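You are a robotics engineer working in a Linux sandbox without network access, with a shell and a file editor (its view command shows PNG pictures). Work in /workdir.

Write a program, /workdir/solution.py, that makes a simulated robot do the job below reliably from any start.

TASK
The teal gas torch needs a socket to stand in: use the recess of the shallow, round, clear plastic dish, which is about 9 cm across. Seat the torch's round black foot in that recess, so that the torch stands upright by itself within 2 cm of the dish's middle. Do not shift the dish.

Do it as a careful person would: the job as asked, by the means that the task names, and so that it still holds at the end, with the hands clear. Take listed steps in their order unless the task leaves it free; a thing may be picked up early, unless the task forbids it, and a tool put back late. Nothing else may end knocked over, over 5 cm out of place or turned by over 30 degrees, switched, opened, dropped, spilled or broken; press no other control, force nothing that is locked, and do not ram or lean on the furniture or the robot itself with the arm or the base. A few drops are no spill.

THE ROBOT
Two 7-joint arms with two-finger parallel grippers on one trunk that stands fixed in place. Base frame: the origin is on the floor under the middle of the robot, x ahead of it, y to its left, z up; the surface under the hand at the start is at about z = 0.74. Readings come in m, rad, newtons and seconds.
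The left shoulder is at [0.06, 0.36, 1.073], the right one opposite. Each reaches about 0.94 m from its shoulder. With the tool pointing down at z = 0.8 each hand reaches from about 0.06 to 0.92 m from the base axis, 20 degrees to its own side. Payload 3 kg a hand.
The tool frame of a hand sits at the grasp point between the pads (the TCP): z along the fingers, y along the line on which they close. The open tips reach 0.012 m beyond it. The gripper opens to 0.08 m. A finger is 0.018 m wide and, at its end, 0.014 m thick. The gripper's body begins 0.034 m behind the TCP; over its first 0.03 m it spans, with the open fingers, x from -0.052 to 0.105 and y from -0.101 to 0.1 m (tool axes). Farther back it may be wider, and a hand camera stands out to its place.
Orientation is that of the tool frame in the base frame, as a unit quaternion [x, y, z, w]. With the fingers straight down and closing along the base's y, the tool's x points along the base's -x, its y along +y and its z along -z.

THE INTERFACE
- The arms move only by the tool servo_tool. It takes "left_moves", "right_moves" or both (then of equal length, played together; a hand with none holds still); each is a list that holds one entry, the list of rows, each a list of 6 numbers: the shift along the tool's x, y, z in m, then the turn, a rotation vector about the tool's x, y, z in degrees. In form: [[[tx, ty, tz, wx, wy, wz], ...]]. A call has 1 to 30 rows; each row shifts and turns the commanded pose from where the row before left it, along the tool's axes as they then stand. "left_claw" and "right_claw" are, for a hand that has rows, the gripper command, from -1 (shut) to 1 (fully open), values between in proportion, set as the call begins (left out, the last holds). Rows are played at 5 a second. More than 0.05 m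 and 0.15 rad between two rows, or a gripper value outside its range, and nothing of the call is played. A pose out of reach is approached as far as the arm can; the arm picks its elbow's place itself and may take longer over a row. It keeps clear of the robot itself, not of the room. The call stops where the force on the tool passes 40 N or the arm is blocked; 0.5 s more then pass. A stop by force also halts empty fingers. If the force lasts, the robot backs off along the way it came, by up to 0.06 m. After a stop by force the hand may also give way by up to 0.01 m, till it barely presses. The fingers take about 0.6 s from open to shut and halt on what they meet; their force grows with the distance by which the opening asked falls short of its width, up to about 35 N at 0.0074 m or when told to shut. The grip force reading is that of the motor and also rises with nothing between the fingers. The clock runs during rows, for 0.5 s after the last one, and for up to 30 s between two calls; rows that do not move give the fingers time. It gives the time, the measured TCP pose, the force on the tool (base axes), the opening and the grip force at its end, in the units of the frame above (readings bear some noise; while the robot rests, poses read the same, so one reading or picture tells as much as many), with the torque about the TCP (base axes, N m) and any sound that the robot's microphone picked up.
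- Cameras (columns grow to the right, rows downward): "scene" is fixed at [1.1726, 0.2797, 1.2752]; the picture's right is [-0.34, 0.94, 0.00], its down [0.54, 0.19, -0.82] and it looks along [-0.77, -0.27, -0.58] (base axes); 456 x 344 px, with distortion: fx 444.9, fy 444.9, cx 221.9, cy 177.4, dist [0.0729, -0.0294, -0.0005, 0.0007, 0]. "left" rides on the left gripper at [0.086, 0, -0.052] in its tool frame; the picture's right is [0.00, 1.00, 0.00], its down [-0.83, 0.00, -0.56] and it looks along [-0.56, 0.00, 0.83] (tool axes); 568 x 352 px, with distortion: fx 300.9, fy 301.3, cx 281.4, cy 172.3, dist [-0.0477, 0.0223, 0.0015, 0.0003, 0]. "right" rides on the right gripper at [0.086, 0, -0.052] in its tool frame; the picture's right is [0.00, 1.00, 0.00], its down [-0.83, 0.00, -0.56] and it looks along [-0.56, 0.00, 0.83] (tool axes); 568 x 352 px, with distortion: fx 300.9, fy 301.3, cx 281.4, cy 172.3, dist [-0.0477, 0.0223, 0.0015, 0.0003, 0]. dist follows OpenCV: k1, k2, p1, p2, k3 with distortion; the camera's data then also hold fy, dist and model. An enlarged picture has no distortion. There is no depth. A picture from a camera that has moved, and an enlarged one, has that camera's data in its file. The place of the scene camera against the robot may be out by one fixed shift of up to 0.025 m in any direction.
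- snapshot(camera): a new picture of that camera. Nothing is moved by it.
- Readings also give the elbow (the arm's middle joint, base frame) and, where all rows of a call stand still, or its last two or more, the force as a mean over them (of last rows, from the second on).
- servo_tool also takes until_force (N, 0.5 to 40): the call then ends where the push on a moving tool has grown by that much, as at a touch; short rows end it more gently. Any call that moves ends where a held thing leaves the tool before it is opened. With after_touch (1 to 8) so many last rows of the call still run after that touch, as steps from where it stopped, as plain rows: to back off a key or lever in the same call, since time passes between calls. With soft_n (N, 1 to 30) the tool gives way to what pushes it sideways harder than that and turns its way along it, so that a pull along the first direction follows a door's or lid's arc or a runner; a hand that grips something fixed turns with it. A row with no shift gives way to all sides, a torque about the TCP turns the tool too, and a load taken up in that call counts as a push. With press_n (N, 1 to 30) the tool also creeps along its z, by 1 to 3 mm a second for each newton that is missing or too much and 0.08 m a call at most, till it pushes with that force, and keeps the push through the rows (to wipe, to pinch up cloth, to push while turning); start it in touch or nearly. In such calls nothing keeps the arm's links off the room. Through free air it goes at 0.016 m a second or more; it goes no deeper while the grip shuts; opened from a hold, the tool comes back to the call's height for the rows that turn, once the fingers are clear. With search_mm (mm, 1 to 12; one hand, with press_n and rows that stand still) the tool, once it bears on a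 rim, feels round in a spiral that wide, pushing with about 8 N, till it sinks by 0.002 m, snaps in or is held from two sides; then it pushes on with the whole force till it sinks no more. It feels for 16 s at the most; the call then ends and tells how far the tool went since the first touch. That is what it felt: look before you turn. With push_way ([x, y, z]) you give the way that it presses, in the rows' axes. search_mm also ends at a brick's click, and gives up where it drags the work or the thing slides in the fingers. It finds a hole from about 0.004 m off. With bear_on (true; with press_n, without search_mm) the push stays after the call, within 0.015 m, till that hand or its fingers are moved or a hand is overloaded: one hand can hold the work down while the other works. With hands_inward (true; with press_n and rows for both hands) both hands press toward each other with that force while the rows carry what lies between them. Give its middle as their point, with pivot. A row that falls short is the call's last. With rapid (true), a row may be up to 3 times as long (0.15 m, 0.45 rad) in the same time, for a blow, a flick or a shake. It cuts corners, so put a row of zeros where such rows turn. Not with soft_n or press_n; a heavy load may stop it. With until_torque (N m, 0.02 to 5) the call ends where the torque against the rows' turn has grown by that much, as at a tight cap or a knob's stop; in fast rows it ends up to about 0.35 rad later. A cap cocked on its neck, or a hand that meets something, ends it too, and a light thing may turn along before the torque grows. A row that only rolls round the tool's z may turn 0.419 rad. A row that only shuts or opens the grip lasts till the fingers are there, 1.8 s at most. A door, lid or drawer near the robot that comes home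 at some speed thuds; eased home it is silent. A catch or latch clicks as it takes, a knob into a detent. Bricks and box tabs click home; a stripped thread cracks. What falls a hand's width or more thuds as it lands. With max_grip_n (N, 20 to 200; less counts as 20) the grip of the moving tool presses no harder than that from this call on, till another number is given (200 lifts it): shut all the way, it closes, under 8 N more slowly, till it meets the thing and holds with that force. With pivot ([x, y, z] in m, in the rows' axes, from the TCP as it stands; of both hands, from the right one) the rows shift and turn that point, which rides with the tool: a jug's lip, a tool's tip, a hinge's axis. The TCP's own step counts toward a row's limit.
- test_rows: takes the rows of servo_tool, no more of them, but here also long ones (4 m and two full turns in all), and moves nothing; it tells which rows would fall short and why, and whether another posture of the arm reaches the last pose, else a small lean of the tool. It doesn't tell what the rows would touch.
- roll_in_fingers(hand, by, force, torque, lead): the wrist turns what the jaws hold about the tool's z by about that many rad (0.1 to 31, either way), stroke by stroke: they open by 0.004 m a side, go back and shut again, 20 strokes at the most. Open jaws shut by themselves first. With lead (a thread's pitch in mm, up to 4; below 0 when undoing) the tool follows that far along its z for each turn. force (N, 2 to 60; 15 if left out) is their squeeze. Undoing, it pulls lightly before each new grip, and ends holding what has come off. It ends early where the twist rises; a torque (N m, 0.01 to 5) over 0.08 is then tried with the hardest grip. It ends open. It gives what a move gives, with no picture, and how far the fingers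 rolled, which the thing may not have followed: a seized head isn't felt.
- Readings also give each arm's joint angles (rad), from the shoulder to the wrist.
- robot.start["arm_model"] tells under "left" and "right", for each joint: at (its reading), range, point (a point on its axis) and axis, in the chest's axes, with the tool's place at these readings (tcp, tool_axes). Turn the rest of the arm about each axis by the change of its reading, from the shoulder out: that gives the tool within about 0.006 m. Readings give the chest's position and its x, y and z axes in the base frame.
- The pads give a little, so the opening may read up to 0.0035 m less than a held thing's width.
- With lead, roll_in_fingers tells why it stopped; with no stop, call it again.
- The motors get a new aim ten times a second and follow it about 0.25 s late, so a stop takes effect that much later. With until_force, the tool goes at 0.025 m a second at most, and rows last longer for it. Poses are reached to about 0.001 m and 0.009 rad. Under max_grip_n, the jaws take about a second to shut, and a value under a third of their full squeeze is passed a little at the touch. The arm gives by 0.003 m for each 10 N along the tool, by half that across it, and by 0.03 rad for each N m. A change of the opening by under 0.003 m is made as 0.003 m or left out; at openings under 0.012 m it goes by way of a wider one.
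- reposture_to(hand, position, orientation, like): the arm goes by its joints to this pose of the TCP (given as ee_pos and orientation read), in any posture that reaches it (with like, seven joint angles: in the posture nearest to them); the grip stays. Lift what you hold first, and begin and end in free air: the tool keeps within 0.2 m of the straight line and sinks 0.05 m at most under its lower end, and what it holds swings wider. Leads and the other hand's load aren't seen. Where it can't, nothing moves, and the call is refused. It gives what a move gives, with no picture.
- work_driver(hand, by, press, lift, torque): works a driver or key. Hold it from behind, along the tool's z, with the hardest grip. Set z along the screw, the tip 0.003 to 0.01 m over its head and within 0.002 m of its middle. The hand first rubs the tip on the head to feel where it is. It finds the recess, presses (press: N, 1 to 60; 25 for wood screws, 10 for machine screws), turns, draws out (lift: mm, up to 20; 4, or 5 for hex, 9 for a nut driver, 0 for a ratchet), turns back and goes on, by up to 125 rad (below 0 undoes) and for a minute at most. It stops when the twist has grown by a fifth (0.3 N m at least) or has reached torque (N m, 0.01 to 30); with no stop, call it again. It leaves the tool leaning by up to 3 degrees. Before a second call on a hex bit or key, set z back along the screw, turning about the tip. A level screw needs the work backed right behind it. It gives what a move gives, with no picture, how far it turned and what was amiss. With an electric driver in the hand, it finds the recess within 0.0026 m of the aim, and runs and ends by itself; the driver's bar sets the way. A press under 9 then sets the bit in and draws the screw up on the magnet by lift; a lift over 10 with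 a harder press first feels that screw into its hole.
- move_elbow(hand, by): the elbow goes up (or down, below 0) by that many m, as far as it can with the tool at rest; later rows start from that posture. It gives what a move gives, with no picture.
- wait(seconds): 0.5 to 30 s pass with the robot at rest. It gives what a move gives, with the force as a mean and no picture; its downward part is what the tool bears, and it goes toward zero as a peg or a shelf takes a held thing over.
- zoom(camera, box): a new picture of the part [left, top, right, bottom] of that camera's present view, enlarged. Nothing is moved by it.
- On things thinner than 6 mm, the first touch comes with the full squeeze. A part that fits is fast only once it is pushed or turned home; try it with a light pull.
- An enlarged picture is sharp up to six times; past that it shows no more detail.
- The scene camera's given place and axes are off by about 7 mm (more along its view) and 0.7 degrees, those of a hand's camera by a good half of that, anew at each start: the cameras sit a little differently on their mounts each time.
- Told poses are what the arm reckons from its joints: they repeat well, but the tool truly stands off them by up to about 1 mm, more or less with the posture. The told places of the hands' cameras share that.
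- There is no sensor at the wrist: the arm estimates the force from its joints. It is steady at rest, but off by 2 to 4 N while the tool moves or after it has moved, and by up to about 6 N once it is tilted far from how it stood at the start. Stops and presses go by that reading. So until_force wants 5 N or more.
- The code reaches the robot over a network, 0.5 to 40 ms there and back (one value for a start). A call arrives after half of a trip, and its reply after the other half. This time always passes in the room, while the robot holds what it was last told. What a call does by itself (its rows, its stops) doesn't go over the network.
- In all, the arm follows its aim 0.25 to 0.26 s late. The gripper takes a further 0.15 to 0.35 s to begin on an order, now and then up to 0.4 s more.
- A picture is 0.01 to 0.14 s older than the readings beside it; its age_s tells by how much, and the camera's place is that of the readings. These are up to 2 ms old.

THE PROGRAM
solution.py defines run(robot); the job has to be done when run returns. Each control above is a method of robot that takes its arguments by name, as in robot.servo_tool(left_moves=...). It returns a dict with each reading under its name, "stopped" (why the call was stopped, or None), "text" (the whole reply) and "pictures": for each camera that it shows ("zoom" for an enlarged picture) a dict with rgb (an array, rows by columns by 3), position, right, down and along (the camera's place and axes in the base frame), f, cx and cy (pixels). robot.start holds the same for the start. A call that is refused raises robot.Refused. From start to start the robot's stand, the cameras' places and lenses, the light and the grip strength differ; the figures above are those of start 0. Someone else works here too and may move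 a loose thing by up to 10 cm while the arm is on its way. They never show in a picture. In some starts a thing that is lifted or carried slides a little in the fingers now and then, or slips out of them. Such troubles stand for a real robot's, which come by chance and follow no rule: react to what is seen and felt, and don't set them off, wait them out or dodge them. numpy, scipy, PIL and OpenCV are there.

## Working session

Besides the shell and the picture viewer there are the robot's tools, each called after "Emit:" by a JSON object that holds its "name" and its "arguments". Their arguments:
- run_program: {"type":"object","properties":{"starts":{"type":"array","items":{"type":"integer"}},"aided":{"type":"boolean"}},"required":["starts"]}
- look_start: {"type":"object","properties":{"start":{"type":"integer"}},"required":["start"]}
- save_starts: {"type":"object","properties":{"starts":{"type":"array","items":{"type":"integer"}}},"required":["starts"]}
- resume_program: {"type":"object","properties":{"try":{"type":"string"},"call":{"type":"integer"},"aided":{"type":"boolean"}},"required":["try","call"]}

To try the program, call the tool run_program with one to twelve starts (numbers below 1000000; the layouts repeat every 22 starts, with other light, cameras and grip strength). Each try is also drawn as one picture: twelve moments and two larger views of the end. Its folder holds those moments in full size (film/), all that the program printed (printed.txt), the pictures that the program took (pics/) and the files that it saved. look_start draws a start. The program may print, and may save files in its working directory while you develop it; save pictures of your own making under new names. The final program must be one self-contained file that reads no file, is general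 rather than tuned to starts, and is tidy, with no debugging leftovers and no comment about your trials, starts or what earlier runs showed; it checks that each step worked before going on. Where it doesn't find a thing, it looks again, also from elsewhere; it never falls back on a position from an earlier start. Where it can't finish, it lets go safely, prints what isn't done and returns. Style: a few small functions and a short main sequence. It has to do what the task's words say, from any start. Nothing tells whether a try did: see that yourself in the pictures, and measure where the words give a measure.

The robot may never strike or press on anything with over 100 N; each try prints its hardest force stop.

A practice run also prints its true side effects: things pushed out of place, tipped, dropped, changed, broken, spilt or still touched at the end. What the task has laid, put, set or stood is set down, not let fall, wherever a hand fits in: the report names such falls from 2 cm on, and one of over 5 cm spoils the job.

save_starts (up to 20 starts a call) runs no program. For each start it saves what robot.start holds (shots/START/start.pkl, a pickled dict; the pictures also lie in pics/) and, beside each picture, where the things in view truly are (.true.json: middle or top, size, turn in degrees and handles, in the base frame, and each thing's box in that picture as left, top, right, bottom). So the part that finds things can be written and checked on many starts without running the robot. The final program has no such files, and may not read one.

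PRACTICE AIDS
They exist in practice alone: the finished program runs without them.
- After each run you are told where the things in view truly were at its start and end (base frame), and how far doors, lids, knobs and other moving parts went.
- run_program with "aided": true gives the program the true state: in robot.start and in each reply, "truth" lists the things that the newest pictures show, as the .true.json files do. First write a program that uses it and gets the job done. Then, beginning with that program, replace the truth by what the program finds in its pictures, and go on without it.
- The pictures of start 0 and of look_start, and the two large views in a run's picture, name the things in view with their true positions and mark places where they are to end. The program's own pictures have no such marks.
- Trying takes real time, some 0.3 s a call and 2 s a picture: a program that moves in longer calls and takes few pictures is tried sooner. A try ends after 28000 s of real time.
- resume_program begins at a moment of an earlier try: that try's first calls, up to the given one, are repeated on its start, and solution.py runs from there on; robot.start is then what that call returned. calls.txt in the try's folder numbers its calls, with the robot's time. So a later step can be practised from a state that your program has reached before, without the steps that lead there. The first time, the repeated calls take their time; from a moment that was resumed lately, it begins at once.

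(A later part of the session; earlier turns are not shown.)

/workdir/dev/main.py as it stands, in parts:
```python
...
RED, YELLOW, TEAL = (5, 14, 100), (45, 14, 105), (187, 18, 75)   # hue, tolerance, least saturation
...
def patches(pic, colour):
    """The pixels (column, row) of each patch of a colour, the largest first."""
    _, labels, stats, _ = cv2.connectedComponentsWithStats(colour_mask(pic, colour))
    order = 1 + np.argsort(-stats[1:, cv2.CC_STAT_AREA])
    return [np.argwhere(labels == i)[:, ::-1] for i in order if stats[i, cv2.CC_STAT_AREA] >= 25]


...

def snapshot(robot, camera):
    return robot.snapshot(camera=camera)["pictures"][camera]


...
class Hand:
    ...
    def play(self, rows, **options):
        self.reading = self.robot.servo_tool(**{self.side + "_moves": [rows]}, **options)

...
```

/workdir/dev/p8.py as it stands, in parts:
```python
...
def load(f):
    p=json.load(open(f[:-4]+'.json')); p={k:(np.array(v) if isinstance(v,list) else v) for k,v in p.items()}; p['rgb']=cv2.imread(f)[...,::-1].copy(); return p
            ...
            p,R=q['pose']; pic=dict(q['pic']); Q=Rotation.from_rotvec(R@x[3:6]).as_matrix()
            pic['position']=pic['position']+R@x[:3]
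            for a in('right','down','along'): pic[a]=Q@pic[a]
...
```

Emit:
{"name": "run_program", "arguments": {"starts": [200,201,202,203,204,205,206,207,208,209,210,211]}}

```text
start 200: the program ran to its end; ended at 55 s after 82 calls; force stops 0; side effects: none; picture: runs/020_start200/film.png
truly, at the start (base frame, m): butane torch middle [0.759, -0.051, 0.818], turned -135.0 degrees; clear wire dish middle [0.834, 0.071, 0.754], turned -135.0 degrees; kitchen scale tare button middle [0.526, -0.109, 0.759], slid to -0.0 (shut 0.0, open 0.002); torch gas knob middle [0.748, -0.041, 0.901], turned to 0.0 degrees (shut 0.0, open 120.0); kitchen scale middle [0.626, -0.131, 0.749], turned -135.0 degrees; torch igniter key middle [0.729, -0.022, 0.871], slid to -0.0 (shut 0.0, open 0.005); desk lamp middle [0.849, -0.34, 0.968], turned -135.0 degrees
truly, at the end (base frame, m): butane torch middle [0.846, 0.059, 0.83], turned -135.0 degrees; clear wire dish middle [0.834, 0.071, 0.754], turned -135.0 degrees; torch igniter key middle [0.816, 0.089, 0.883], slid to -0.0 (shut 0.0, open 0.005); torch gas knob middle [0.835, 0.07, 0.914], turned to 0.0 degrees (shut 0.0, open 120.0); sooted clay tile middle [0.834, 0.071, 0.744], turned -45.0 degrees; phone middle [0.956, 0.202, 0.794], turned -177.0 degrees; phone stand middle [0.956, 0.235, 0.77], turned -177.0 degrees; small plastic disc middle [0.955, 0.305, 0.742], turned -135.0 degrees; wire drawer middle [0.888, 0.042, 0.646], slid to 0.0 (shut 0.0, open 0.32); balled tissue middle [1.046, 0.227, 0.749]; kitchen scale middle [0.626, -0.131, 0.749], turned -135.0 degrees; kitchen scale tare button middle [0.526, -0.109, 0.759], slid to -0.0 (shut 0.0, open 0.002); striped tissue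 pack middle [1.072, 0.072, 0.768]; steel parts cup middle [0.891, -0.141, 0.758], turned -135.0 degrees; end drawer middle [0.714, -0.132, 0.646], slid to 0.0 (shut 0.0, open 0.32); red wire coil middle [1.074, 0.282, 0.759], turned -135.0 degrees
truly, parts that move: kitchen scale tare button slides from 0 (shut) to 2 (open) mm: -0 at the start, -0 to -0 on the way, -0 at the end; torch gas knob turns from 0 (shut) to 120 (open) degrees: 0 at the start, 0 to 0 on the way, 0 at the end; torch igniter key slides from 0 (shut) to 5 (open) mm: -0 at the start, -0 to -0 on the way, -0 at the end; end drawer slides from 0 (shut) to 320 (open) mm: 0 at the start, 0 to 0 on the way, 0 at the end; wire drawer slides from 0 (shut) to 320 (open) mm: 0 at the start, 0 to 0 on the way, 0 at the end; desk lamp switch slides from 0 (shut) to 2 (open) mm: -0 at the start, -0 to -0 on the way, -0 at the end
Done: the torch stands in the dish.

start 201: the program ran to its end; ended at 51 s after 84 calls; force stops 0; side effects: none; picture: runs/020_start201/film.png
truly, at the start (base frame, m): butane torch middle [0.723, -0.016, 0.818], turned -135.0 degrees; clear wire dish middle [0.799, 0.106, 0.754], turned -135.0 degrees; torch gas knob middle [0.713, -0.006, 0.901], turned to 0.0 degrees (shut 0.0, open 120.0); torch igniter key middle [0.694, 0.013, 0.871], slid to -0.0 (shut 0.0, open 0.005); kitchen scale middle [0.59, -0.095, 0.749], turned -135.0 degrees; kitchen scale tare button middle [0.491, -0.074, 0.759], slid to -0.0 (shut 0.0, open 0.002); sooted clay tile middle [0.799, 0.106, 0.744], turned -45.0 degrees; phone middle [0.921, 0.237, 0.794], turned -177.0 degrees; desk lamp middle [0.814, -0.305, 0.968], turned -135.0 degrees; phone stand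 middle [0.921, 0.27, 0.77], turned -177.0 degrees; small plastic disc middle [0.92, 0.34, 0.742], turned -135.0 degrees; steel parts cup middle [0.856, -0.106, 0.758], turned -135.0 degrees
truly, at the end (base frame, m): butane torch middle [0.809, 0.096, 0.83], turned -135.0 degrees; clear wire dish middle [0.799, 0.106, 0.754], turned -135.0 degrees; torch igniter key middle [0.779, 0.125, 0.883], slid to -0.0 (shut 0.0, open 0.005); torch gas knob middle [0.798, 0.106, 0.914], turned to 0.0 degrees (shut 0.0, open 120.0); sooted clay tile middle [0.799, 0.106, 0.744], turned -45.0 degrees; phone middle [0.921, 0.237, 0.794], turned -177.0 degrees; phone stand middle [0.921, 0.27, 0.77], turned -177.0 degrees; wire drawer middle [0.853, 0.077, 0.646], slid to 0.0 (shut 0.0, open 0.32); balled tissue middle [1.011, 0.262, 0.749]; kitchen scale middle [0.59, -0.095, 0.749], turned -135.0 degrees; kitchen scale tare button middle [0.491, -0.074, 0.759], slid to -0.0 (shut 0.0, open 0.002); striped tissue pack middle [1.037, 0.108, 0.768]; brass sheet middle [1.028, 0.324, 0.74], turned -135.0 degrees; steel parts cup middle [0.856, -0.106, 0.758], turned -135.0 degrees; red wire coil middle [1.039, 0.317, 0.759], turned -135.0 degrees; end drawer middle [0.679, -0.097, 0.646], slid to 0.0 (shut 0.0, open 0.32)
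truly, parts that move: torch gas knob turns from 0 (shut) to 120 (open) degrees: 0 at the start, 0 to 0 on the way, 0 at the end; torch igniter key slides from 0 (shut) to 5 (open) mm: -0 at the start, -0 to -0 on the way, -0 at the end; kitchen scale tare button slides from 0 (shut) to 2 (open) mm: -0 at the start, -0 to -0 on the way, -0 at the end; end drawer slides from 0 (shut) to 320 (open) mm: 0 at the start, 0 to 0 on the way, 0 at the end; wire drawer slides from 0 (shut) to 320 (open) mm: 0 at the start, 0 to 0 on the way, 0 at the end; desk lamp switch slides from 0 (shut) to 2 (open) mm: -0 at the start, -0 to -0 on the way, -0 at the end
Done: the torch stands in the dish.

start 202: the program ran to its end; ended at 53 s after 84 calls; force stops 0; side effects: none; picture: runs/020_start202/film.png
truly, at the start (base frame, m): butane torch middle [0.794, -0.087, 0.818], turned -135.0 degrees; clear wire dish middle [0.87, 0.036, 0.754], turned -135.0 degrees; torch gas knob middle [0.783, -0.076, 0.901], turned to 0.0 degrees (shut 0.0, open 120.0); torch igniter key middle [0.765, -0.057, 0.871], slid to -0.0 (shut 0.0, open 0.005); kitchen scale middle [0.661, -0.166, 0.749], turned -135.0 degrees; kitchen scale tare button middle [0.561, -0.144, 0.759], slid to -0.0 (shut 0.0, open 0.002); desk lamp middle [0.884, -0.375, 0.968], turned -135.0 degrees; steel parts cup middle [0.926, -0.177, 0.758], turned -135.0 degrees; end drawer middle [0.75, -0.168, 0.646], slid to 0.0 (shut 0.0, open 0.32); desk lamp switch middle [0.902, -0.459, 0.762], slid to -0.0 (shut 0.0, open 0.002); sooted clay tile middle [0.87, 0.036, 0.744], turned -45.0 degrees; phone middle [0.992, 0.167, 0.794], turned -177.0 degrees
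truly, at the end (base frame, m): butane torch middle [0.879, 0.028, 0.83], turned -135.0 degrees; clear wire dish middle [0.87, 0.036, 0.754], turned -135.0 degrees; torch igniter key middle [0.85, 0.057, 0.883], slid to -0.0 (shut 0.0, open 0.005); torch gas knob middle [0.868, 0.038, 0.914], turned to 0.0 degrees (shut 0.0, open 120.0); sooted clay tile middle [0.87, 0.036, 0.744], turned -45.0 degrees; phone middle [0.992, 0.167, 0.794], turned -177.0 degrees; phone stand middle [0.992, 0.2, 0.77], turned -177.0 degrees; small plastic disc middle [0.99, 0.27, 0.742], turned -135.0 degrees; wire drawer middle [0.923, 0.007, 0.646], slid to 0.0 (shut 0.0, open 0.32); balled tissue middle [1.081, 0.192, 0.749]; kitchen scale middle [0.661, -0.166, 0.749], turned -135.0 degrees; brass shanked ball burr middle [1.055, 0.307, 0.742], turned -135.0 degrees; kitchen scale tare button middle [0.561, -0.144, 0.759], slid to -0.0 (shut 0.0, open 0.002); striped tissue pack middle [1.108, 0.037, 0.768]; brass sheet middle [1.099, 0.253, 0.74], turned -135.0 degrees; steel parts cup middle [0.926, -0.177, 0.758], turned -135.0 degrees
truly, parts that move: torch gas knob turns from 0 (shut) to 120 (open) degrees: 0 at the start, 0 to 0 on the way, 0 at the end; torch igniter key slides from 0 (shut) to 5 (open) mm: -0 at the start, -0 to -0 on the way, -0 at the end; kitchen scale tare button slides from 0 (shut) to 2 (open) mm: -0 at the start, -0 to -0 on the way, -0 at the end; end drawer slides from 0 (shut) to 320 (open) mm: 0 at the start, 0 to 0 on the way, 0 at the end; desk lamp switch slides from 0 (shut) to 2 (open) mm: -0 at the start, -0 to -0 on the way, -0 at the end; wire drawer slides from 0 (shut) to 320 (open) mm: 0 at the start, 0 to 0 on the way, 0 at the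 end
Done: the torch stands in the dish.

start 203: the program ran to its end; ended at 51 s after 84 calls; force stops 0; side effects: none; picture: runs/020_start203/film.png
truly, at the start (base frame, m): butane torch middle [0.759, -0.051, 0.818], turned -135.0 degrees; clear wire dish middle [0.834, 0.071, 0.754], turned -135.0 degrees; kitchen scale tare button middle [0.526, -0.109, 0.759], slid to -0.0 (shut 0.0, open 0.002); kitchen scale middle [0.626, -0.131, 0.749], turned -135.0 degrees; torch gas knob middle [0.748, -0.041, 0.901], turned to 0.0 degrees (shut 0.0, open 120.0); torch igniter key middle [0.729, -0.022, 0.871], slid to -0.0 (shut 0.0, open 0.005); sooted clay tile middle [0.834, 0.071, 0.744], turned -45.0 degrees
truly, at the end (base frame, m): butane torch middle [0.846, 0.059, 0.83], turned -135.0 degrees; clear wire dish middle [0.834, 0.071, 0.754], turned -135.0 degrees; torch igniter key middle [0.816, 0.088, 0.883], slid to -0.0 (shut 0.0, open 0.005); torch gas knob middle [0.835, 0.069, 0.914], turned to 0.0 degrees (shut 0.0, open 120.0); sooted clay tile middle [0.834, 0.071, 0.744], turned -45.0 degrees; phone middle [0.956, 0.202, 0.794], turned -177.0 degrees; phone stand middle [0.956, 0.235, 0.77], turned -177.0 degrees; small plastic disc middle [0.955, 0.305, 0.742], turned -135.0 degrees; wire drawer middle [0.888, 0.042, 0.646], slid to 0.0 (shut 0.0, open 0.32); kitchen scale middle [0.626, -0.131, 0.749], turned -135.0 degrees; balled tissue middle [1.046, 0.227, 0.749]; kitchen scale tare button middle [0.526, -0.109, 0.759], slid to -0.0 (shut 0.0, open 0.002); striped tissue pack middle [1.072, 0.072, 0.768]; steel parts cup middle [0.891, -0.141, 0.758], turned -135.0 degrees; brass sheet middle [1.064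, 0.289, 0.74], turned -135.0 degrees; end drawer middle [0.714, -0.132, 0.646], slid to 0.0 (shut 0.0, open 0.32)
truly, parts that move: kitchen scale tare button slides from 0 (shut) to 2 (open) mm: -0 at the start, -0 to -0 on the way, -0 at the end; torch gas knob turns from 0 (shut) to 120 (open) degrees: 0 at the start, 0 to 0 on the way, 0 at the end; torch igniter key slides from 0 (shut) to 5 (open) mm: -0 at the start, -0 to -0 on the way, -0 at the end; end drawer slides from 0 (shut) to 320 (open) mm: 0 at the start, 0 to 0 on the way, 0 at the end; wire drawer slides from 0 (shut) to 320 (open) mm: 0 at the start, 0 to 0 on the way, 0 at the end; desk lamp switch slides from 0 (shut) to 2 (open) mm: -0 at the start, -0 to -0 on the way, -0 at the end
Done: the torch stands in the dish.

start 204: the program ran to its end; ended at 51 s after 87 calls; force stops 0; side effects: none; picture: runs/020_start204/film.png
truly, at the start (base frame, m): butane torch middle [0.723, -0.016, 0.818], turned -135.0 degrees; clear wire dish middle [0.799, 0.106, 0.754], turned -135.0 degrees; torch igniter key middle [0.694, 0.013, 0.871], slid to -0.0 (shut 0.0, open 0.005); torch gas knob middle [0.713, -0.006, 0.901], turned to 0.0 degrees (shut 0.0, open 120.0); kitchen scale tare button middle [0.491, -0.073, 0.759], slid to -0.0 (shut 0.0, open 0.002); kitchen scale middle [0.59, -0.095, 0.749], turned -135.0 degrees; sooted clay tile middle [0.799, 0.106, 0.744], turned -45.0 degrees; phone middle [0.921, 0.237, 0.794], turned -177.0 degrees
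truly, at the end (base frame, m): butane torch middle [0.81, 0.095, 0.83], turned -135.0 degrees; clear wire dish middle [0.799, 0.106, 0.754], turned -135.0 degrees; torch igniter key middle [0.78, 0.125, 0.883], slid to -0.0 (shut 0.0, open 0.005); torch gas knob middle [0.799, 0.106, 0.914], turned to 0.0 degrees (shut 0.0, open 120.0); sooted clay tile middle [0.799, 0.106, 0.744], turned -45.0 degrees; phone middle [0.921, 0.237, 0.794], turned -177.0 degrees; phone stand middle [0.921, 0.27, 0.77], turned -177.0 degrees; wire drawer middle [0.853, 0.077, 0.646], slid to 0.0 (shut 0.0, open 0.32); kitchen scale middle [0.59, -0.095, 0.749], turned -135.0 degrees; balled tissue middle [1.011, 0.262, 0.749]; kitchen scale tare button middle [0.491, -0.073, 0.759], slid to -0.0 (shut 0.0, open 0.002); steel parts cup middle [0.856, -0.106, 0.758], turned -135.0 degrees; striped tissue pack middle [1.037, 0.108, 0.768]; brass sheet middle [1.028, 0.324, 0.74], turned -135.0 degrees; end drawer middle [0.679, -0.097, 0.646], slid to 0.0 (shut 0.0, open 0.32); red wire coil middle [1.039, 0.317, 0.759], turned -135.0 degrees
truly, parts that move: torch igniter key slides from 0 (shut) to 5 (open) mm: -0 at the start, -0 to -0 on the way, -0 at the end; torch gas knob turns from 0 (shut) to 120 (open) degrees: 0 at the start, 0 to 0 on the way, 0 at the end; kitchen scale tare button slides from 0 (shut) to 2 (open) mm: -0 at the start, -0 to -0 on the way, -0 at the end; end drawer slides from 0 (shut) to 320 (open) mm: 0 at the start, 0 to 0 on the way, 0 at the end; wire drawer slides from 0 (shut) to 320 (open) mm: 0 at the start, 0 to 0 on the way, 0 at the end; desk lamp switch slides from 0 (shut) to 2 (open) mm: -0 at the start, -0 to -0 on the way, -0 at the end
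Done: the torch stands in the dish.

start 205: the program ran to its end; ended at 51 s after 84 calls; force stops 0; side effects: none; picture: runs/020_start205/film.png
truly, at the start (base frame, m): butane torch middle [0.794, -0.087, 0.818], turned -135.0 degrees; clear wire dish middle [0.87, 0.036, 0.754], turned -135.0 degrees; kitchen scale tare button middle [0.561, -0.144, 0.759], slid to -0.0 (shut 0.0, open 0.002); kitchen scale middle [0.661, -0.166, 0.749], turned -135.0 degrees; torch gas knob middle [0.783, -0.076, 0.901], turned to 0.0 degrees (shut 0.0, open 120.0); torch igniter key middle [0.765, -0.057, 0.871], slid to -0.0 (shut 0.0, open 0.005); end drawer middle [0.75, -0.168, 0.646], slid to 0.0 (shut 0.0, open 0.32); desk lamp middle [0.884, -0.375, 0.968], turned -135.0 degrees; sooted clay tile middle [0.87, 0.036, 0.744], turned -45.0 degrees
truly, at the end (base frame, m): butane torch middle [0.874, 0.028, 0.83], turned -144.0 degrees; clear wire dish middle [0.87, 0.035, 0.754], turned -135.0 degrees; torch igniter key middle [0.849, 0.061, 0.883], slid to -0.0 (shut 0.0, open 0.005); torch gas knob middle [0.865, 0.04, 0.914], turned to -0.0 degrees (shut 0.0, open 120.0); sooted clay tile middle [0.87, 0.036, 0.744], turned -45.0 degrees; phone middle [0.992, 0.167, 0.794], turned -177.0 degrees; phone stand middle [0.992, 0.2, 0.77], turned -177.0 degrees; small plastic disc middle [0.99, 0.27, 0.742], turned -135.0 degrees; wire drawer middle [0.923, 0.007, 0.646], slid to 0.0 (shut 0.0, open 0.32); kitchen scale middle [0.661, -0.166, 0.749], turned -135.0 degrees; balled tissue middle [1.081, 0.192, 0.749]; kitchen scale tare button middle [0.561, -0.144, 0.759], slid to -0.0 (shut 0.0, open 0.002); brass shanked ball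 burr middle [1.055, 0.307, 0.742], turned -135.0 degrees; steel parts cup middle [0.926, -0.177, 0.758], turned -135.0 degrees; striped tissue pack middle [1.108, 0.037, 0.768]; brass sheet middle [1.099, 0.253, 0.74], turned -135.0 degrees
truly, parts that move: kitchen scale tare button slides from 0 (shut) to 2 (open) mm: -0 at the start, -0 to -0 on the way, -0 at the end; torch gas knob turns from 0 (shut) to 120 (open) degrees: 0 at the start, 0 to 0 on the way, -0 at the end; torch igniter key slides from 0 (shut) to 5 (open) mm: -0 at the start, -0 to -0 on the way, -0 at the end; end drawer slides from 0 (shut) to 320 (open) mm: 0 at the start, 0 to 0 on the way, 0 at the end; wire drawer slides from 0 (shut) to 320 (open) mm: 0 at the start, 0 to 0 on the way, 0 at the end; upper side drawer slides from 0 (shut) to 320 (open) mm: 45 at the start, 45 to 45 on the way, 45 at the end; desk lamp switch slides from 0 (shut) to 2 (open) mm: -0 at the start, -0 to -0 on the way, -0 at the end
Done: the torch stands in the dish.

start 206: the program ran to its end; ended at 53 s after 82 calls; force stops 0; side effects: none; picture: runs/020_start206/film.png
truly, at the start (base frame, m): butane torch middle [0.759, -0.051, 0.818], turned -135.0 degrees; clear wire dish middle [0.834, 0.071, 0.754], turned -135.0 degrees; kitchen scale tare button middle [0.526, -0.109, 0.759], slid to -0.0 (shut 0.0, open 0.002); kitchen scale middle [0.626, -0.131, 0.749], turned -135.0 degrees; torch gas knob middle [0.748, -0.041, 0.901], turned to 0.0 degrees (shut 0.0, open 120.0); torch igniter key middle [0.729, -0.022, 0.871], slid to -0.0 (shut 0.0, open 0.005); desk lamp middle [0.849, -0.34, 0.968], turned -135.0 degrees; end drawer middle [0.714, -0.132, 0.646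], slid to 0.0 (shut 0.0, open 0.32); sooted clay tile middle [0.834, 0.071, 0.744], turned -45.0 degrees; phone middle [0.956, 0.202, 0.794], turned -177.0 degrees; steel parts cup middle [0.891, -0.141, 0.758], turned -135.0 degrees
truly, at the end (base frame, m): butane torch middle [0.845, 0.061, 0.83], turned -135.0 degrees; clear wire dish middle [0.834, 0.071, 0.754], turned -135.0 degrees; torch igniter key middle [0.816, 0.09, 0.883], slid to -0.0 (shut 0.0, open 0.005); torch gas knob middle [0.835, 0.071, 0.914], turned to 0.0 degrees (shut 0.0, open 120.0); sooted clay tile middle [0.834, 0.071, 0.744], turned -45.0 degrees; phone middle [0.956, 0.202, 0.794], turned -177.0 degrees; phone stand middle [0.956, 0.235, 0.77], turned -177.0 degrees; small plastic disc middle [0.955, 0.305, 0.742], turned -135.0 degrees; wire drawer middle [0.888, 0.042, 0.646], slid to 0.0 (shut 0.0, open 0.32); balled tissue middle [1.046, 0.227, 0.749]; kitchen scale middle [0.626, -0.131, 0.749], turned -135.0 degrees; brass shanked ball burr middle [1.02, 0.343, 0.742], turned -135.0 degrees; kitchen scale tare button middle [0.526, -0.109, 0.759], slid to -0.0 (shut 0.0, open 0.002); striped tissue pack middle [1.072, 0.072, 0.768]; brass sheet middle [1.064, 0.289, 0.74], turned -135.0 degrees; steel parts cup middle [0.891, -0.141, 0.758], turned -135.0 degrees
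truly, parts that move: kitchen scale tare button slides from 0 (shut) to 2 (open) mm: -0 at the start, -0 to -0 on the way, -0 at the end; torch gas knob turns from 0 (shut) to 120 (open) degrees: 0 at the start, 0 to 0 on the way, 0 at the end; torch igniter key slides from 0 (shut) to 5 (open) mm: -0 at the start, -0 to -0 on the way, -0 at the end; end drawer slides from 0 (shut) to 320 (open) mm: 0 at the start, 0 to 0 on the way, 0 at the end; wire drawer slides from 0 (shut) to 320 (open) mm: 0 at the start, 0 to 0 on the way, 0 at the end; desk lamp switch slides from 0 (shut) to 2 (open) mm: -0 at the start, -0 to -0 on the way, -0 at the end; upper side drawer slides from 0 (shut) to 320 (open) mm: 45 at the start, 45 to 45 on the way, 45 at the end
Done: the torch stands in the dish.

start 207: the program ran to its end; ended at 52 s after 83 calls; force stops 0; side effects: none; picture: runs/020_start207/film.png
truly, at the start (base frame, m): butane torch middle [0.723, -0.016, 0.818], turned -135.0 degrees; clear wire dish middle [0.799, 0.106, 0.754], turned -135.0 degrees; kitchen scale tare button middle [0.491, -0.074, 0.759], slid to -0.0 (shut 0.0, open 0.002); kitchen scale middle [0.59, -0.095, 0.749], turned -135.0 degrees; torch gas knob middle [0.713, -0.006, 0.901], turned to 0.0 degrees (shut 0.0, open 120.0); torch igniter key middle [0.694, 0.013, 0.871], slid to -0.0 (shut 0.0, open 0.005); desk lamp middle [0.814, -0.305, 0.968], turned -135.0 degrees; end drawer middle [0.679, -0.097, 0.646], slid to 0.0 (shut 0.0, open 0.32); steel parts cup middle [0.856, -0.106, 0.758], turned -135.0 degrees; desk lamp switch middle [0.832, -0.389, 0.762], slid to -0.0 (shut 0.0, open 0.002)
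truly, at the end (base frame, m): butane torch middle [0.811, 0.096, 0.83], turned -135.0 degrees; clear wire dish middle [0.799, 0.106, 0.754], turned -135.0 degrees; torch igniter key middle [0.781, 0.126, 0.883], slid to -0.0 (shut 0.0, open 0.005); torch gas knob middle [0.8, 0.107, 0.914], turned to 0.0 degrees (shut 0.0, open 120.0); sooted clay tile middle [0.799, 0.106, 0.744], turned -45.0 degrees; phone middle [0.921, 0.237, 0.794], turned -177.0 degrees; phone stand middle [0.921, 0.27, 0.77], turned -177.0 degrees; wire drawer middle [0.853, 0.077, 0.646], slid to 0.0 (shut 0.0, open 0.32); balled tissue middle [1.011, 0.262, 0.749]; kitchen scale middle [0.59, -0.095, 0.749], turned -135.0 degrees; kitchen scale tare button middle [0.491, -0.074, 0.759], slid to -0.0 (shut 0.0, open 0.002); striped tissue pack middle [1.037, 0.108, 0.768]; steel parts cup middle [0.856, -0.106, 0.758], turned -135.0 degrees; red wire coil middle [1.039, 0.317, 0.759], turned -135.0 degrees; end drawer middle [0.679, -0.097, 0.646], slid to 0.0 (shut 0.0, open 0.32); brass sheet middle [1.06, 0.309, 0.74], turned -135.0 degrees
truly, parts that move: kitchen scale tare button slides from 0 (shut) to 2 (open) mm: -0 at the start, -0 to -0 on the way, -0 at the end; torch gas knob turns from 0 (shut) to 120 (open) degrees: 0 at the start, 0 to 0 on the way, 0 at the end; torch igniter key slides from 0 (shut) to 5 (open) mm: -0 at the start, -0 to -0 on the way, -0 at the end; end drawer slides from 0 (shut) to 320 (open) mm: 0 at the start, 0 to 0 on the way, 0 at the end; desk lamp switch slides from 0 (shut) to 2 (open) mm: -0 at the start, -0 to -0 on the way, -0 at the end; wire drawer slides from 0 (shut) to 320 (open) mm: 0 at the start, 0 to 0 on the way, 0 at the end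; upper side drawer slides from 0 (shut) to 320 (open) mm: 45 at the start, 45 to 45 on the way, 45 at the end
Done: the torch stands in the dish.

start 208: the program ran to its end; ended at 50 s after 81 calls; force stops 0; side effects: none; picture: runs/020_start208/film.png
truly, at the start (base frame, m): butane torch middle [0.794, -0.087, 0.818], turned -135.0 degrees; clear wire dish middle [0.87, 0.036, 0.754], turned -135.0 degrees; kitchen scale tare button middle [0.561, -0.144, 0.759], slid to -0.0 (shut 0.0, open 0.002); kitchen scale middle [0.661, -0.166, 0.749], turned -135.0 degrees; torch gas knob middle [0.783, -0.076, 0.901], turned to 0.0 degrees (shut 0.0, open 120.0); torch igniter key middle [0.765, -0.057, 0.871], slid to -0.0 (shut 0.0, open 0.005)
truly, at the end (base frame, m): butane torch middle [0.881, 0.024, 0.83], turned -135.0 degrees; clear wire dish middle [0.87, 0.036, 0.754], turned -135.0 degrees; torch igniter key middle [0.851, 0.054, 0.883], slid to -0.0 (shut 0.0, open 0.005); torch gas knob middle [0.87, 0.035, 0.914], turned to 0.0 degrees (shut 0.0, open 120.0); sooted clay tile middle [0.87, 0.036, 0.744], turned -45.0 degrees; phone middle [0.992, 0.167, 0.794], turned -177.0 degrees; phone stand middle [0.992, 0.2, 0.77], turned -177.0 degrees; small plastic disc middle [0.99, 0.27, 0.742], turned -135.0 degrees; wire drawer middle [0.923, 0.007, 0.646], slid to 0.0 (shut 0.0, open 0.32); balled tissue middle [1.081, 0.192, 0.749]; kitchen scale middle [0.661, -0.166, 0.749], turned -135.0 degrees; brass shanked ball burr middle [1.055, 0.307, 0.742], turned -135.0 degrees; kitchen scale tare button middle [0.561, -0.144, 0.759], slid to -0.0 (shut 0.0, open 0.002); striped tissue pack middle [1.108, 0.037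, 0.768]; steel parts cup middle [0.926, -0.177, 0.758], turned -135.0 degrees; brass sheet middle [1.099, 0.253, 0.74], turned -135.0 degrees
truly, parts that move: kitchen scale tare button slides from 0 (shut) to 2 (open) mm: -0 at the start, -0 to -0 on the way, -0 at the end; torch gas knob turns from 0 (shut) to 120 (open) degrees: 0 at the start, 0 to 0 on the way, 0 at the end; torch igniter key slides from 0 (shut) to 5 (open) mm: -0 at the start, -0 to -0 on the way, -0 at the end; end drawer slides from 0 (shut) to 320 (open) mm: 0 at the start, 0 to 0 on the way, 0 at the end; wire drawer slides from 0 (shut) to 320 (open) mm: 0 at the start, 0 to 0 on the way, 0 at the end; desk lamp switch slides from 0 (shut) to 2 (open) mm: -0 at the start, -0 to -0 on the way, -0 at the end
Done: the torch stands in the dish.

start 209: the program ran to its end; ended at 51 s after 84 calls; force stops 0; side effects: none; picture: runs/020_start209/film.png
truly, at the start (base frame, m): butane torch middle [0.759, -0.051, 0.818], turned -135.0 degrees; clear wire dish middle [0.834, 0.071, 0.754], turned -135.0 degrees; kitchen scale tare button middle [0.526, -0.109, 0.759], slid to -0.0 (shut 0.0, open 0.002); kitchen scale middle [0.626, -0.131, 0.749], turned -135.0 degrees; torch gas knob middle [0.748, -0.041, 0.901], turned to 0.0 degrees (shut 0.0, open 120.0); torch igniter key middle [0.729, -0.022, 0.871], slid to -0.0 (shut 0.0, open 0.005); end drawer middle [0.714, -0.132, 0.646], slid to 0.0 (shut 0.0, open 0.32); desk lamp middle [0.849, -0.34, 0.968], turned -135.0 degrees; steel parts cup middle [0.891, -0.141, 0.758], turned -135.0 degrees
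truly, at the end (base frame, m): butane torch middle [0.845, 0.06, 0.83], turned -135.0 degrees; clear wire dish middle [0.835, 0.071, 0.754], turned -135.0 degrees; torch igniter key middle [0.815, 0.09, 0.883], slid to -0.0 (shut 0.0, open 0.005); torch gas knob middle [0.834, 0.071, 0.914], turned to 0.0 degrees (shut 0.0, open 120.0); sooted clay tile middle [0.834, 0.071, 0.744], turned -45.0 degrees; phone middle [0.956, 0.202, 0.794], turned -177.0 degrees; phone stand middle [0.956, 0.235, 0.77], turned -177.0 degrees; small plastic disc middle [0.955, 0.305, 0.742], turned -135.0 degrees; wire drawer middle [0.888, 0.042, 0.646], slid to 0.0 (shut 0.0, open 0.32); balled tissue middle [1.046, 0.227, 0.749]; kitchen scale middle [0.626, -0.131, 0.749], turned -135.0 degrees; brass shanked ball burr middle [1.02, 0.343, 0.742], turned -135.0 degrees; kitchen scale tare button middle [0.526, -0.109, 0.759], slid to -0.0 (shut 0.0, open 0.002); striped tissue pack middle [1.072, 0.072, 0.768]; steel parts cup middle [0.891, -0.141, 0.758], turned -135.0 degrees; red wire coil middle [1.074, 0.282, 0.759], turned -135.0 degrees
truly, parts that move: kitchen scale tare button slides from 0 (shut) to 2 (open) mm: -0 at the start, -0 to -0 on the way, -0 at the end; torch gas knob turns from 0 (shut) to 120 (open) degrees: 0 at the start, 0 to 0 on the way, 0 at the end; torch igniter key slides from 0 (shut) to 5 (open) mm: -0 at the start, -0 to -0 on the way, -0 at the end; end drawer slides from 0 (shut) to 320 (open) mm: 0 at the start, 0 to 0 on the way, 0 at the end; wire drawer slides from 0 (shut) to 320 (open) mm: 0 at the start, 0 to 0 on the way, 0 at the end; desk lamp switch slides from 0 (shut) to 2 (open) mm: -0 at the start, -0 to -0 on the way, -0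 at the end; upper side drawer slides from 0 (shut) to 320 (open) mm: 45 at the start, 45 to 45 on the way, 45 at the end
Done: the torch stands in the dish.

start 210: the program ran to its end; ended at 54 s after 84 calls; force stops 0; side effects: none; picture: runs/020_start210/film.png
truly, at the start (base frame, m): butane torch middle [0.794, -0.087, 0.818], turned -135.0 degrees; clear wire dish middle [0.87, 0.035, 0.754], turned -135.0 degrees; kitchen scale tare button middle [0.561, -0.144, 0.759], slid to -0.0 (shut 0.0, open 0.002); kitchen scale middle [0.661, -0.166, 0.749], turned -135.0 degrees; torch gas knob middle [0.783, -0.076, 0.901], turned to 0.0 degrees (shut 0.0, open 120.0); torch igniter key middle [0.765, -0.057, 0.871], slid to -0.0 (shut 0.0, open 0.005); sooted clay tile middle [0.87, 0.035, 0.744], turned -45.0 degrees
truly, at the end (base frame, m): butane torch middle [0.881, 0.025, 0.83], turned -135.0 degrees; clear wire dish middle [0.87, 0.035, 0.754], turned -135.0 degrees; torch igniter key middle [0.851, 0.054, 0.883], slid to -0.0 (shut 0.0, open 0.005); torch gas knob middle [0.87, 0.035, 0.914], turned to 0.0 degrees (shut 0.0, open 120.0); sooted clay tile middle [0.87, 0.035, 0.744], turned -45.0 degrees; phone middle [0.992, 0.166, 0.794], turned -177.0 degrees; phone stand middle [0.992, 0.2, 0.77], turned -177.0 degrees; small plastic disc middle [0.99, 0.269, 0.742], turned -135.0 degrees; wire drawer middle [0.923, 0.006, 0.646], slid to 0.0 (shut 0.0, open 0.32); kitchen scale middle [0.661, -0.166, 0.749], turned -135.0 degrees; balled tissue middle [1.081, 0.191, 0.749]; brass shanked ball burr middle [1.055, 0.307, 0.742], turned -135.0 degrees; kitchen scale tare button middle [0.561, -0.144, 0.759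], slid to -0.0 (shut 0.0, open 0.002); striped tissue pack middle [1.108, 0.037, 0.768]; steel parts cup middle [0.926, -0.177, 0.758], turned -135.0 degrees; brass sheet middle [1.099, 0.253, 0.74], turned -135.0 degrees
truly, parts that move: kitchen scale tare button slides from 0 (shut) to 2 (open) mm: -0 at the start, -0 to -0 on the way, -0 at the end; torch gas knob turns from 0 (shut) to 120 (open) degrees: 0 at the start, 0 to 0 on the way, 0 at the end; torch igniter key slides from 0 (shut) to 5 (open) mm: -0 at the start, -0 to -0 on the way, -0 at the end; end drawer slides from 0 (shut) to 320 (open) mm: 0 at the start, 0 to 0 on the way, 0 at the end; wire drawer slides from 0 (shut) to 320 (open) mm: 0 at the start, 0 to 0 on the way, 0 at the end; desk lamp switch slides from 0 (shut) to 2 (open) mm: -0 at the start, -0 to -0 on the way, -0 at the end; upper side drawer slides from 0 (shut) to 320 (open) mm: 45 at the start, 45 to 45 on the way, 45 at the end
Done: the torch stands in the dish.

start 211: the program ran to its end; ended at 54 s after 84 calls; force stops 0; side effects: none; picture: runs/020_start211/film.png
truly, at the start (base frame, m): butane torch middle [0.759, -0.052, 0.818], turned -135.0 degrees; clear wire dish middle [0.834, 0.071, 0.754], turned -135.0 degrees; kitchen scale tare button middle [0.526, -0.109, 0.759], slid to -0.0 (shut 0.0, open 0.002); torch gas knob middle [0.748, -0.041, 0.901], turned to 0.0 degrees (shut 0.0, open 120.0); kitchen scale middle [0.626, -0.131, 0.749], turned -135.0 degrees; torch igniter key middle [0.729, -0.022, 0.871], slid to -0.0 (shut 0.0, open 0.005)
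truly, at the end (base frame, m): butane torch middle [0.845, 0.06, 0.83], turned -135.0 degrees; clear wire dish middle [0.834, 0.071, 0.754], turned -135.0 degrees; torch igniter key middle [0.816, 0.09, 0.883], slid to -0.0 (shut 0.0, open 0.005); torch gas knob middle [0.835, 0.071, 0.914], turned to 0.0 degrees (shut 0.0, open 120.0); sooted clay tile middle [0.834, 0.071, 0.744], turned -45.0 degrees; phone middle [0.956, 0.202, 0.794], turned -177.0 degrees; phone stand middle [0.956, 0.235, 0.77], turned -177.0 degrees; small plastic disc middle [0.955, 0.305, 0.742], turned -135.0 degrees; wire drawer middle [0.888, 0.042, 0.646], slid to 0.0 (shut 0.0, open 0.32); balled tissue middle [1.046, 0.227, 0.749]; kitchen scale middle [0.626, -0.131, 0.749], turned -135.0 degrees; brass shanked ball burr middle [1.02, 0.342, 0.742], turned -135.0 degrees; kitchen scale tare button middle [0.526, -0.109, 0.759], slid to -0.0 (shut 0.0, open 0.002); striped tissue pack middle [1.072, 0.072, 0.768]; brass sheet middle [1.064, 0.288, 0.74], turned -135.0 degrees; steel parts cup middle [0.891, -0.141, 0.758], turned -135.0 degrees
truly, parts that move: kitchen scale tare button slides from 0 (shut) to 2 (open) mm: -0 at the start, -0 to -0 on the way, -0 at the end; torch gas knob turns from 0 (shut) to 120 (open) degrees: 0 at the start, 0 to 0 on the way, 0 at the end; torch igniter key slides from 0 (shut) to 5 (open) mm: -0 at the start, -0 to -0 on the way, -0 at the end; end drawer slides from 0 (shut) to 320 (open) mm: 0 at the start, 0 to 0 on the way, 0 at the end; wire drawer slides from 0 (shut) to 320 (open) mm: 0 at the start, 0 to 0 on the way, 0 at the end; desk lamp switch slides from 0 (shut) to 2 (open) mm: -0 at the start, -0 to -0 on the way, -0 at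 the end
Done: the torch stands in the dish.
```

```bash
cd /workdir/dev; cat ../runs/020_start205/calls.txt | sed -n 16,84p | tr '\n' ';' | sed 's/ s / /g; s/servo_tool/S/g; s/snapshot/p/g'; echo; cat > p16.py <<'E'
from p8 import *
import sys
fs=sorted(glob.glob(f'../runs/{sys.argv[1]}/pics/*left.png')); ims=[]
for f in fs:
    p=load(f); k=patches(p,YELLOW)
    if k and len(k[0])>1500:
        k=k[0]; print(f[-12:],np.round(p['position']*1000),len(k),k.mean(0),k.min(0),k.max(0)); ims.append(p['rgb'][...,::-1])
sel=[ims[i] for i in (2,3,5,len(ims)//2,-2,-1)]
cv2.imwrite('s.png',np.vstack([np.hstack(sel[:3]),np.hstack(sel[3:])]))
E
python p16.py 020_start205
```

```text
16 13.6 zoom;17 13.7 p;18 13.9 zoom;19 14.0 test_rows;20 15.8 S;21 15.8 p;22 17.4 S;23 17.4 p;24 18.7 S;25 18.7 p;26 19.6 S;27 19.6 p;28 20.6 S;29 22.7 S;30 22.7 p;31 22.7 p;32 23.8 S;33 23.8 p;34 24.8 S;35 24.8 p;36 25.5 S;37 25.5 p;38 26.3 S;39 26.3 p;40 27.0 S;41 27.0 p;42 27.8 S;43 27.8 p;44 28.6 S;45 28.6 p;46 29.3 S;47 29.3 p;48 30.1 S;49 30.1 p;50 30.8 S;51 30.8 p;52 31.5 S;53 31.5 p;54 32.3 S;55 32.3 p;56 33.0 S;57 33.0 p;58 33.7 S;59 33.7 p;60 34.5 S;61 34.5 p;62 35.2 S;63 35.2 p;64 35.5 zoom;65 35.6 zoom;66 35.6 zoom;67 35.7 zoom;68 35.8 zoom;69 38.5 S;70 38.5 p;71 40.5 S;72 42.2 S;73 44.0 S;74 44.0 p;75 44.0 zoom;76 46.6 S;77 46.7 p;78 46.7 zoom;79 48.3 S;80 48.3 p;81 48.3 zoom;82 51.0 S;83 51.0 p;84 51.0 zoom;
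025_left.png [686.  21. 913.] 2292 [288.   63.4] [267  36] [309  92]
028_left.png [719. -10. 904.] 5087 [296.9  96.2] [265  56] [331 138]
030_left.png [738. -29. 903.] 9766 [290.4 148.8] [243  84] [338 206]
033_left.png [750. -43. 904.] 16554 [308.9 233.4] [246 145] [377 307]
034_left.png [750. -43. 904.] 16533 [308.8 233.4] [246 146] [377 307]
037_left.png [749. -43. 938.] 16443 [308.7 233.9] [246 148] [377 307]
039_left.png [757. -34. 939.] 16488 [308.7 233.6] [246 146] [377 307]
041_left.png [761. -28. 940.] 16574 [308.8 233.4] [246 146] [377 307]
043_left.png [768. -21. 940.] 16639 [308.9 233. ] [246 144] [377 307]
045_left.png [774. -12. 939.] 16448 [308.8 234. ] [246 148] [377 307]
047_left.png [780.  -4. 940.] 16541 [308.8 233.4] [246 144] [377 307]
049_left.png [784.   1. 940.] 16449 [308.8 233.8] [246 146] [376 307]
052_left.png [792.  10. 939.] 14700 [304.6 246.7] [244 165] [369 316]
054_left.png [796.  17. 942.] 14326 [295.2 254.3] [234 173] [356 324]
056_left.png [802.  25. 943.] 14226 [295.2 254.6] [234 173] [356 324]
058_left.png [808.  33. 944.] 14443 [295.4 253.7] [234 172] [356 324]
060_left.png [815.  39. 945.] 14283 [295.1 254.3] [234 171] [356 324]
062_left.png [820.  47. 943.] 14329 [295.3 254.1] [235 172] [356 324]
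064_left.png [826.  56. 944.] 14335 [295.3 254.1] [234 172] [356 324]
067_left.png [832.  61. 944.] 14389 [295.3 253.8] [235 169] [356 324]
076_left.png [838.  70. 924.] 13488 [283.9 243.8] [225 164] [340 314]
```

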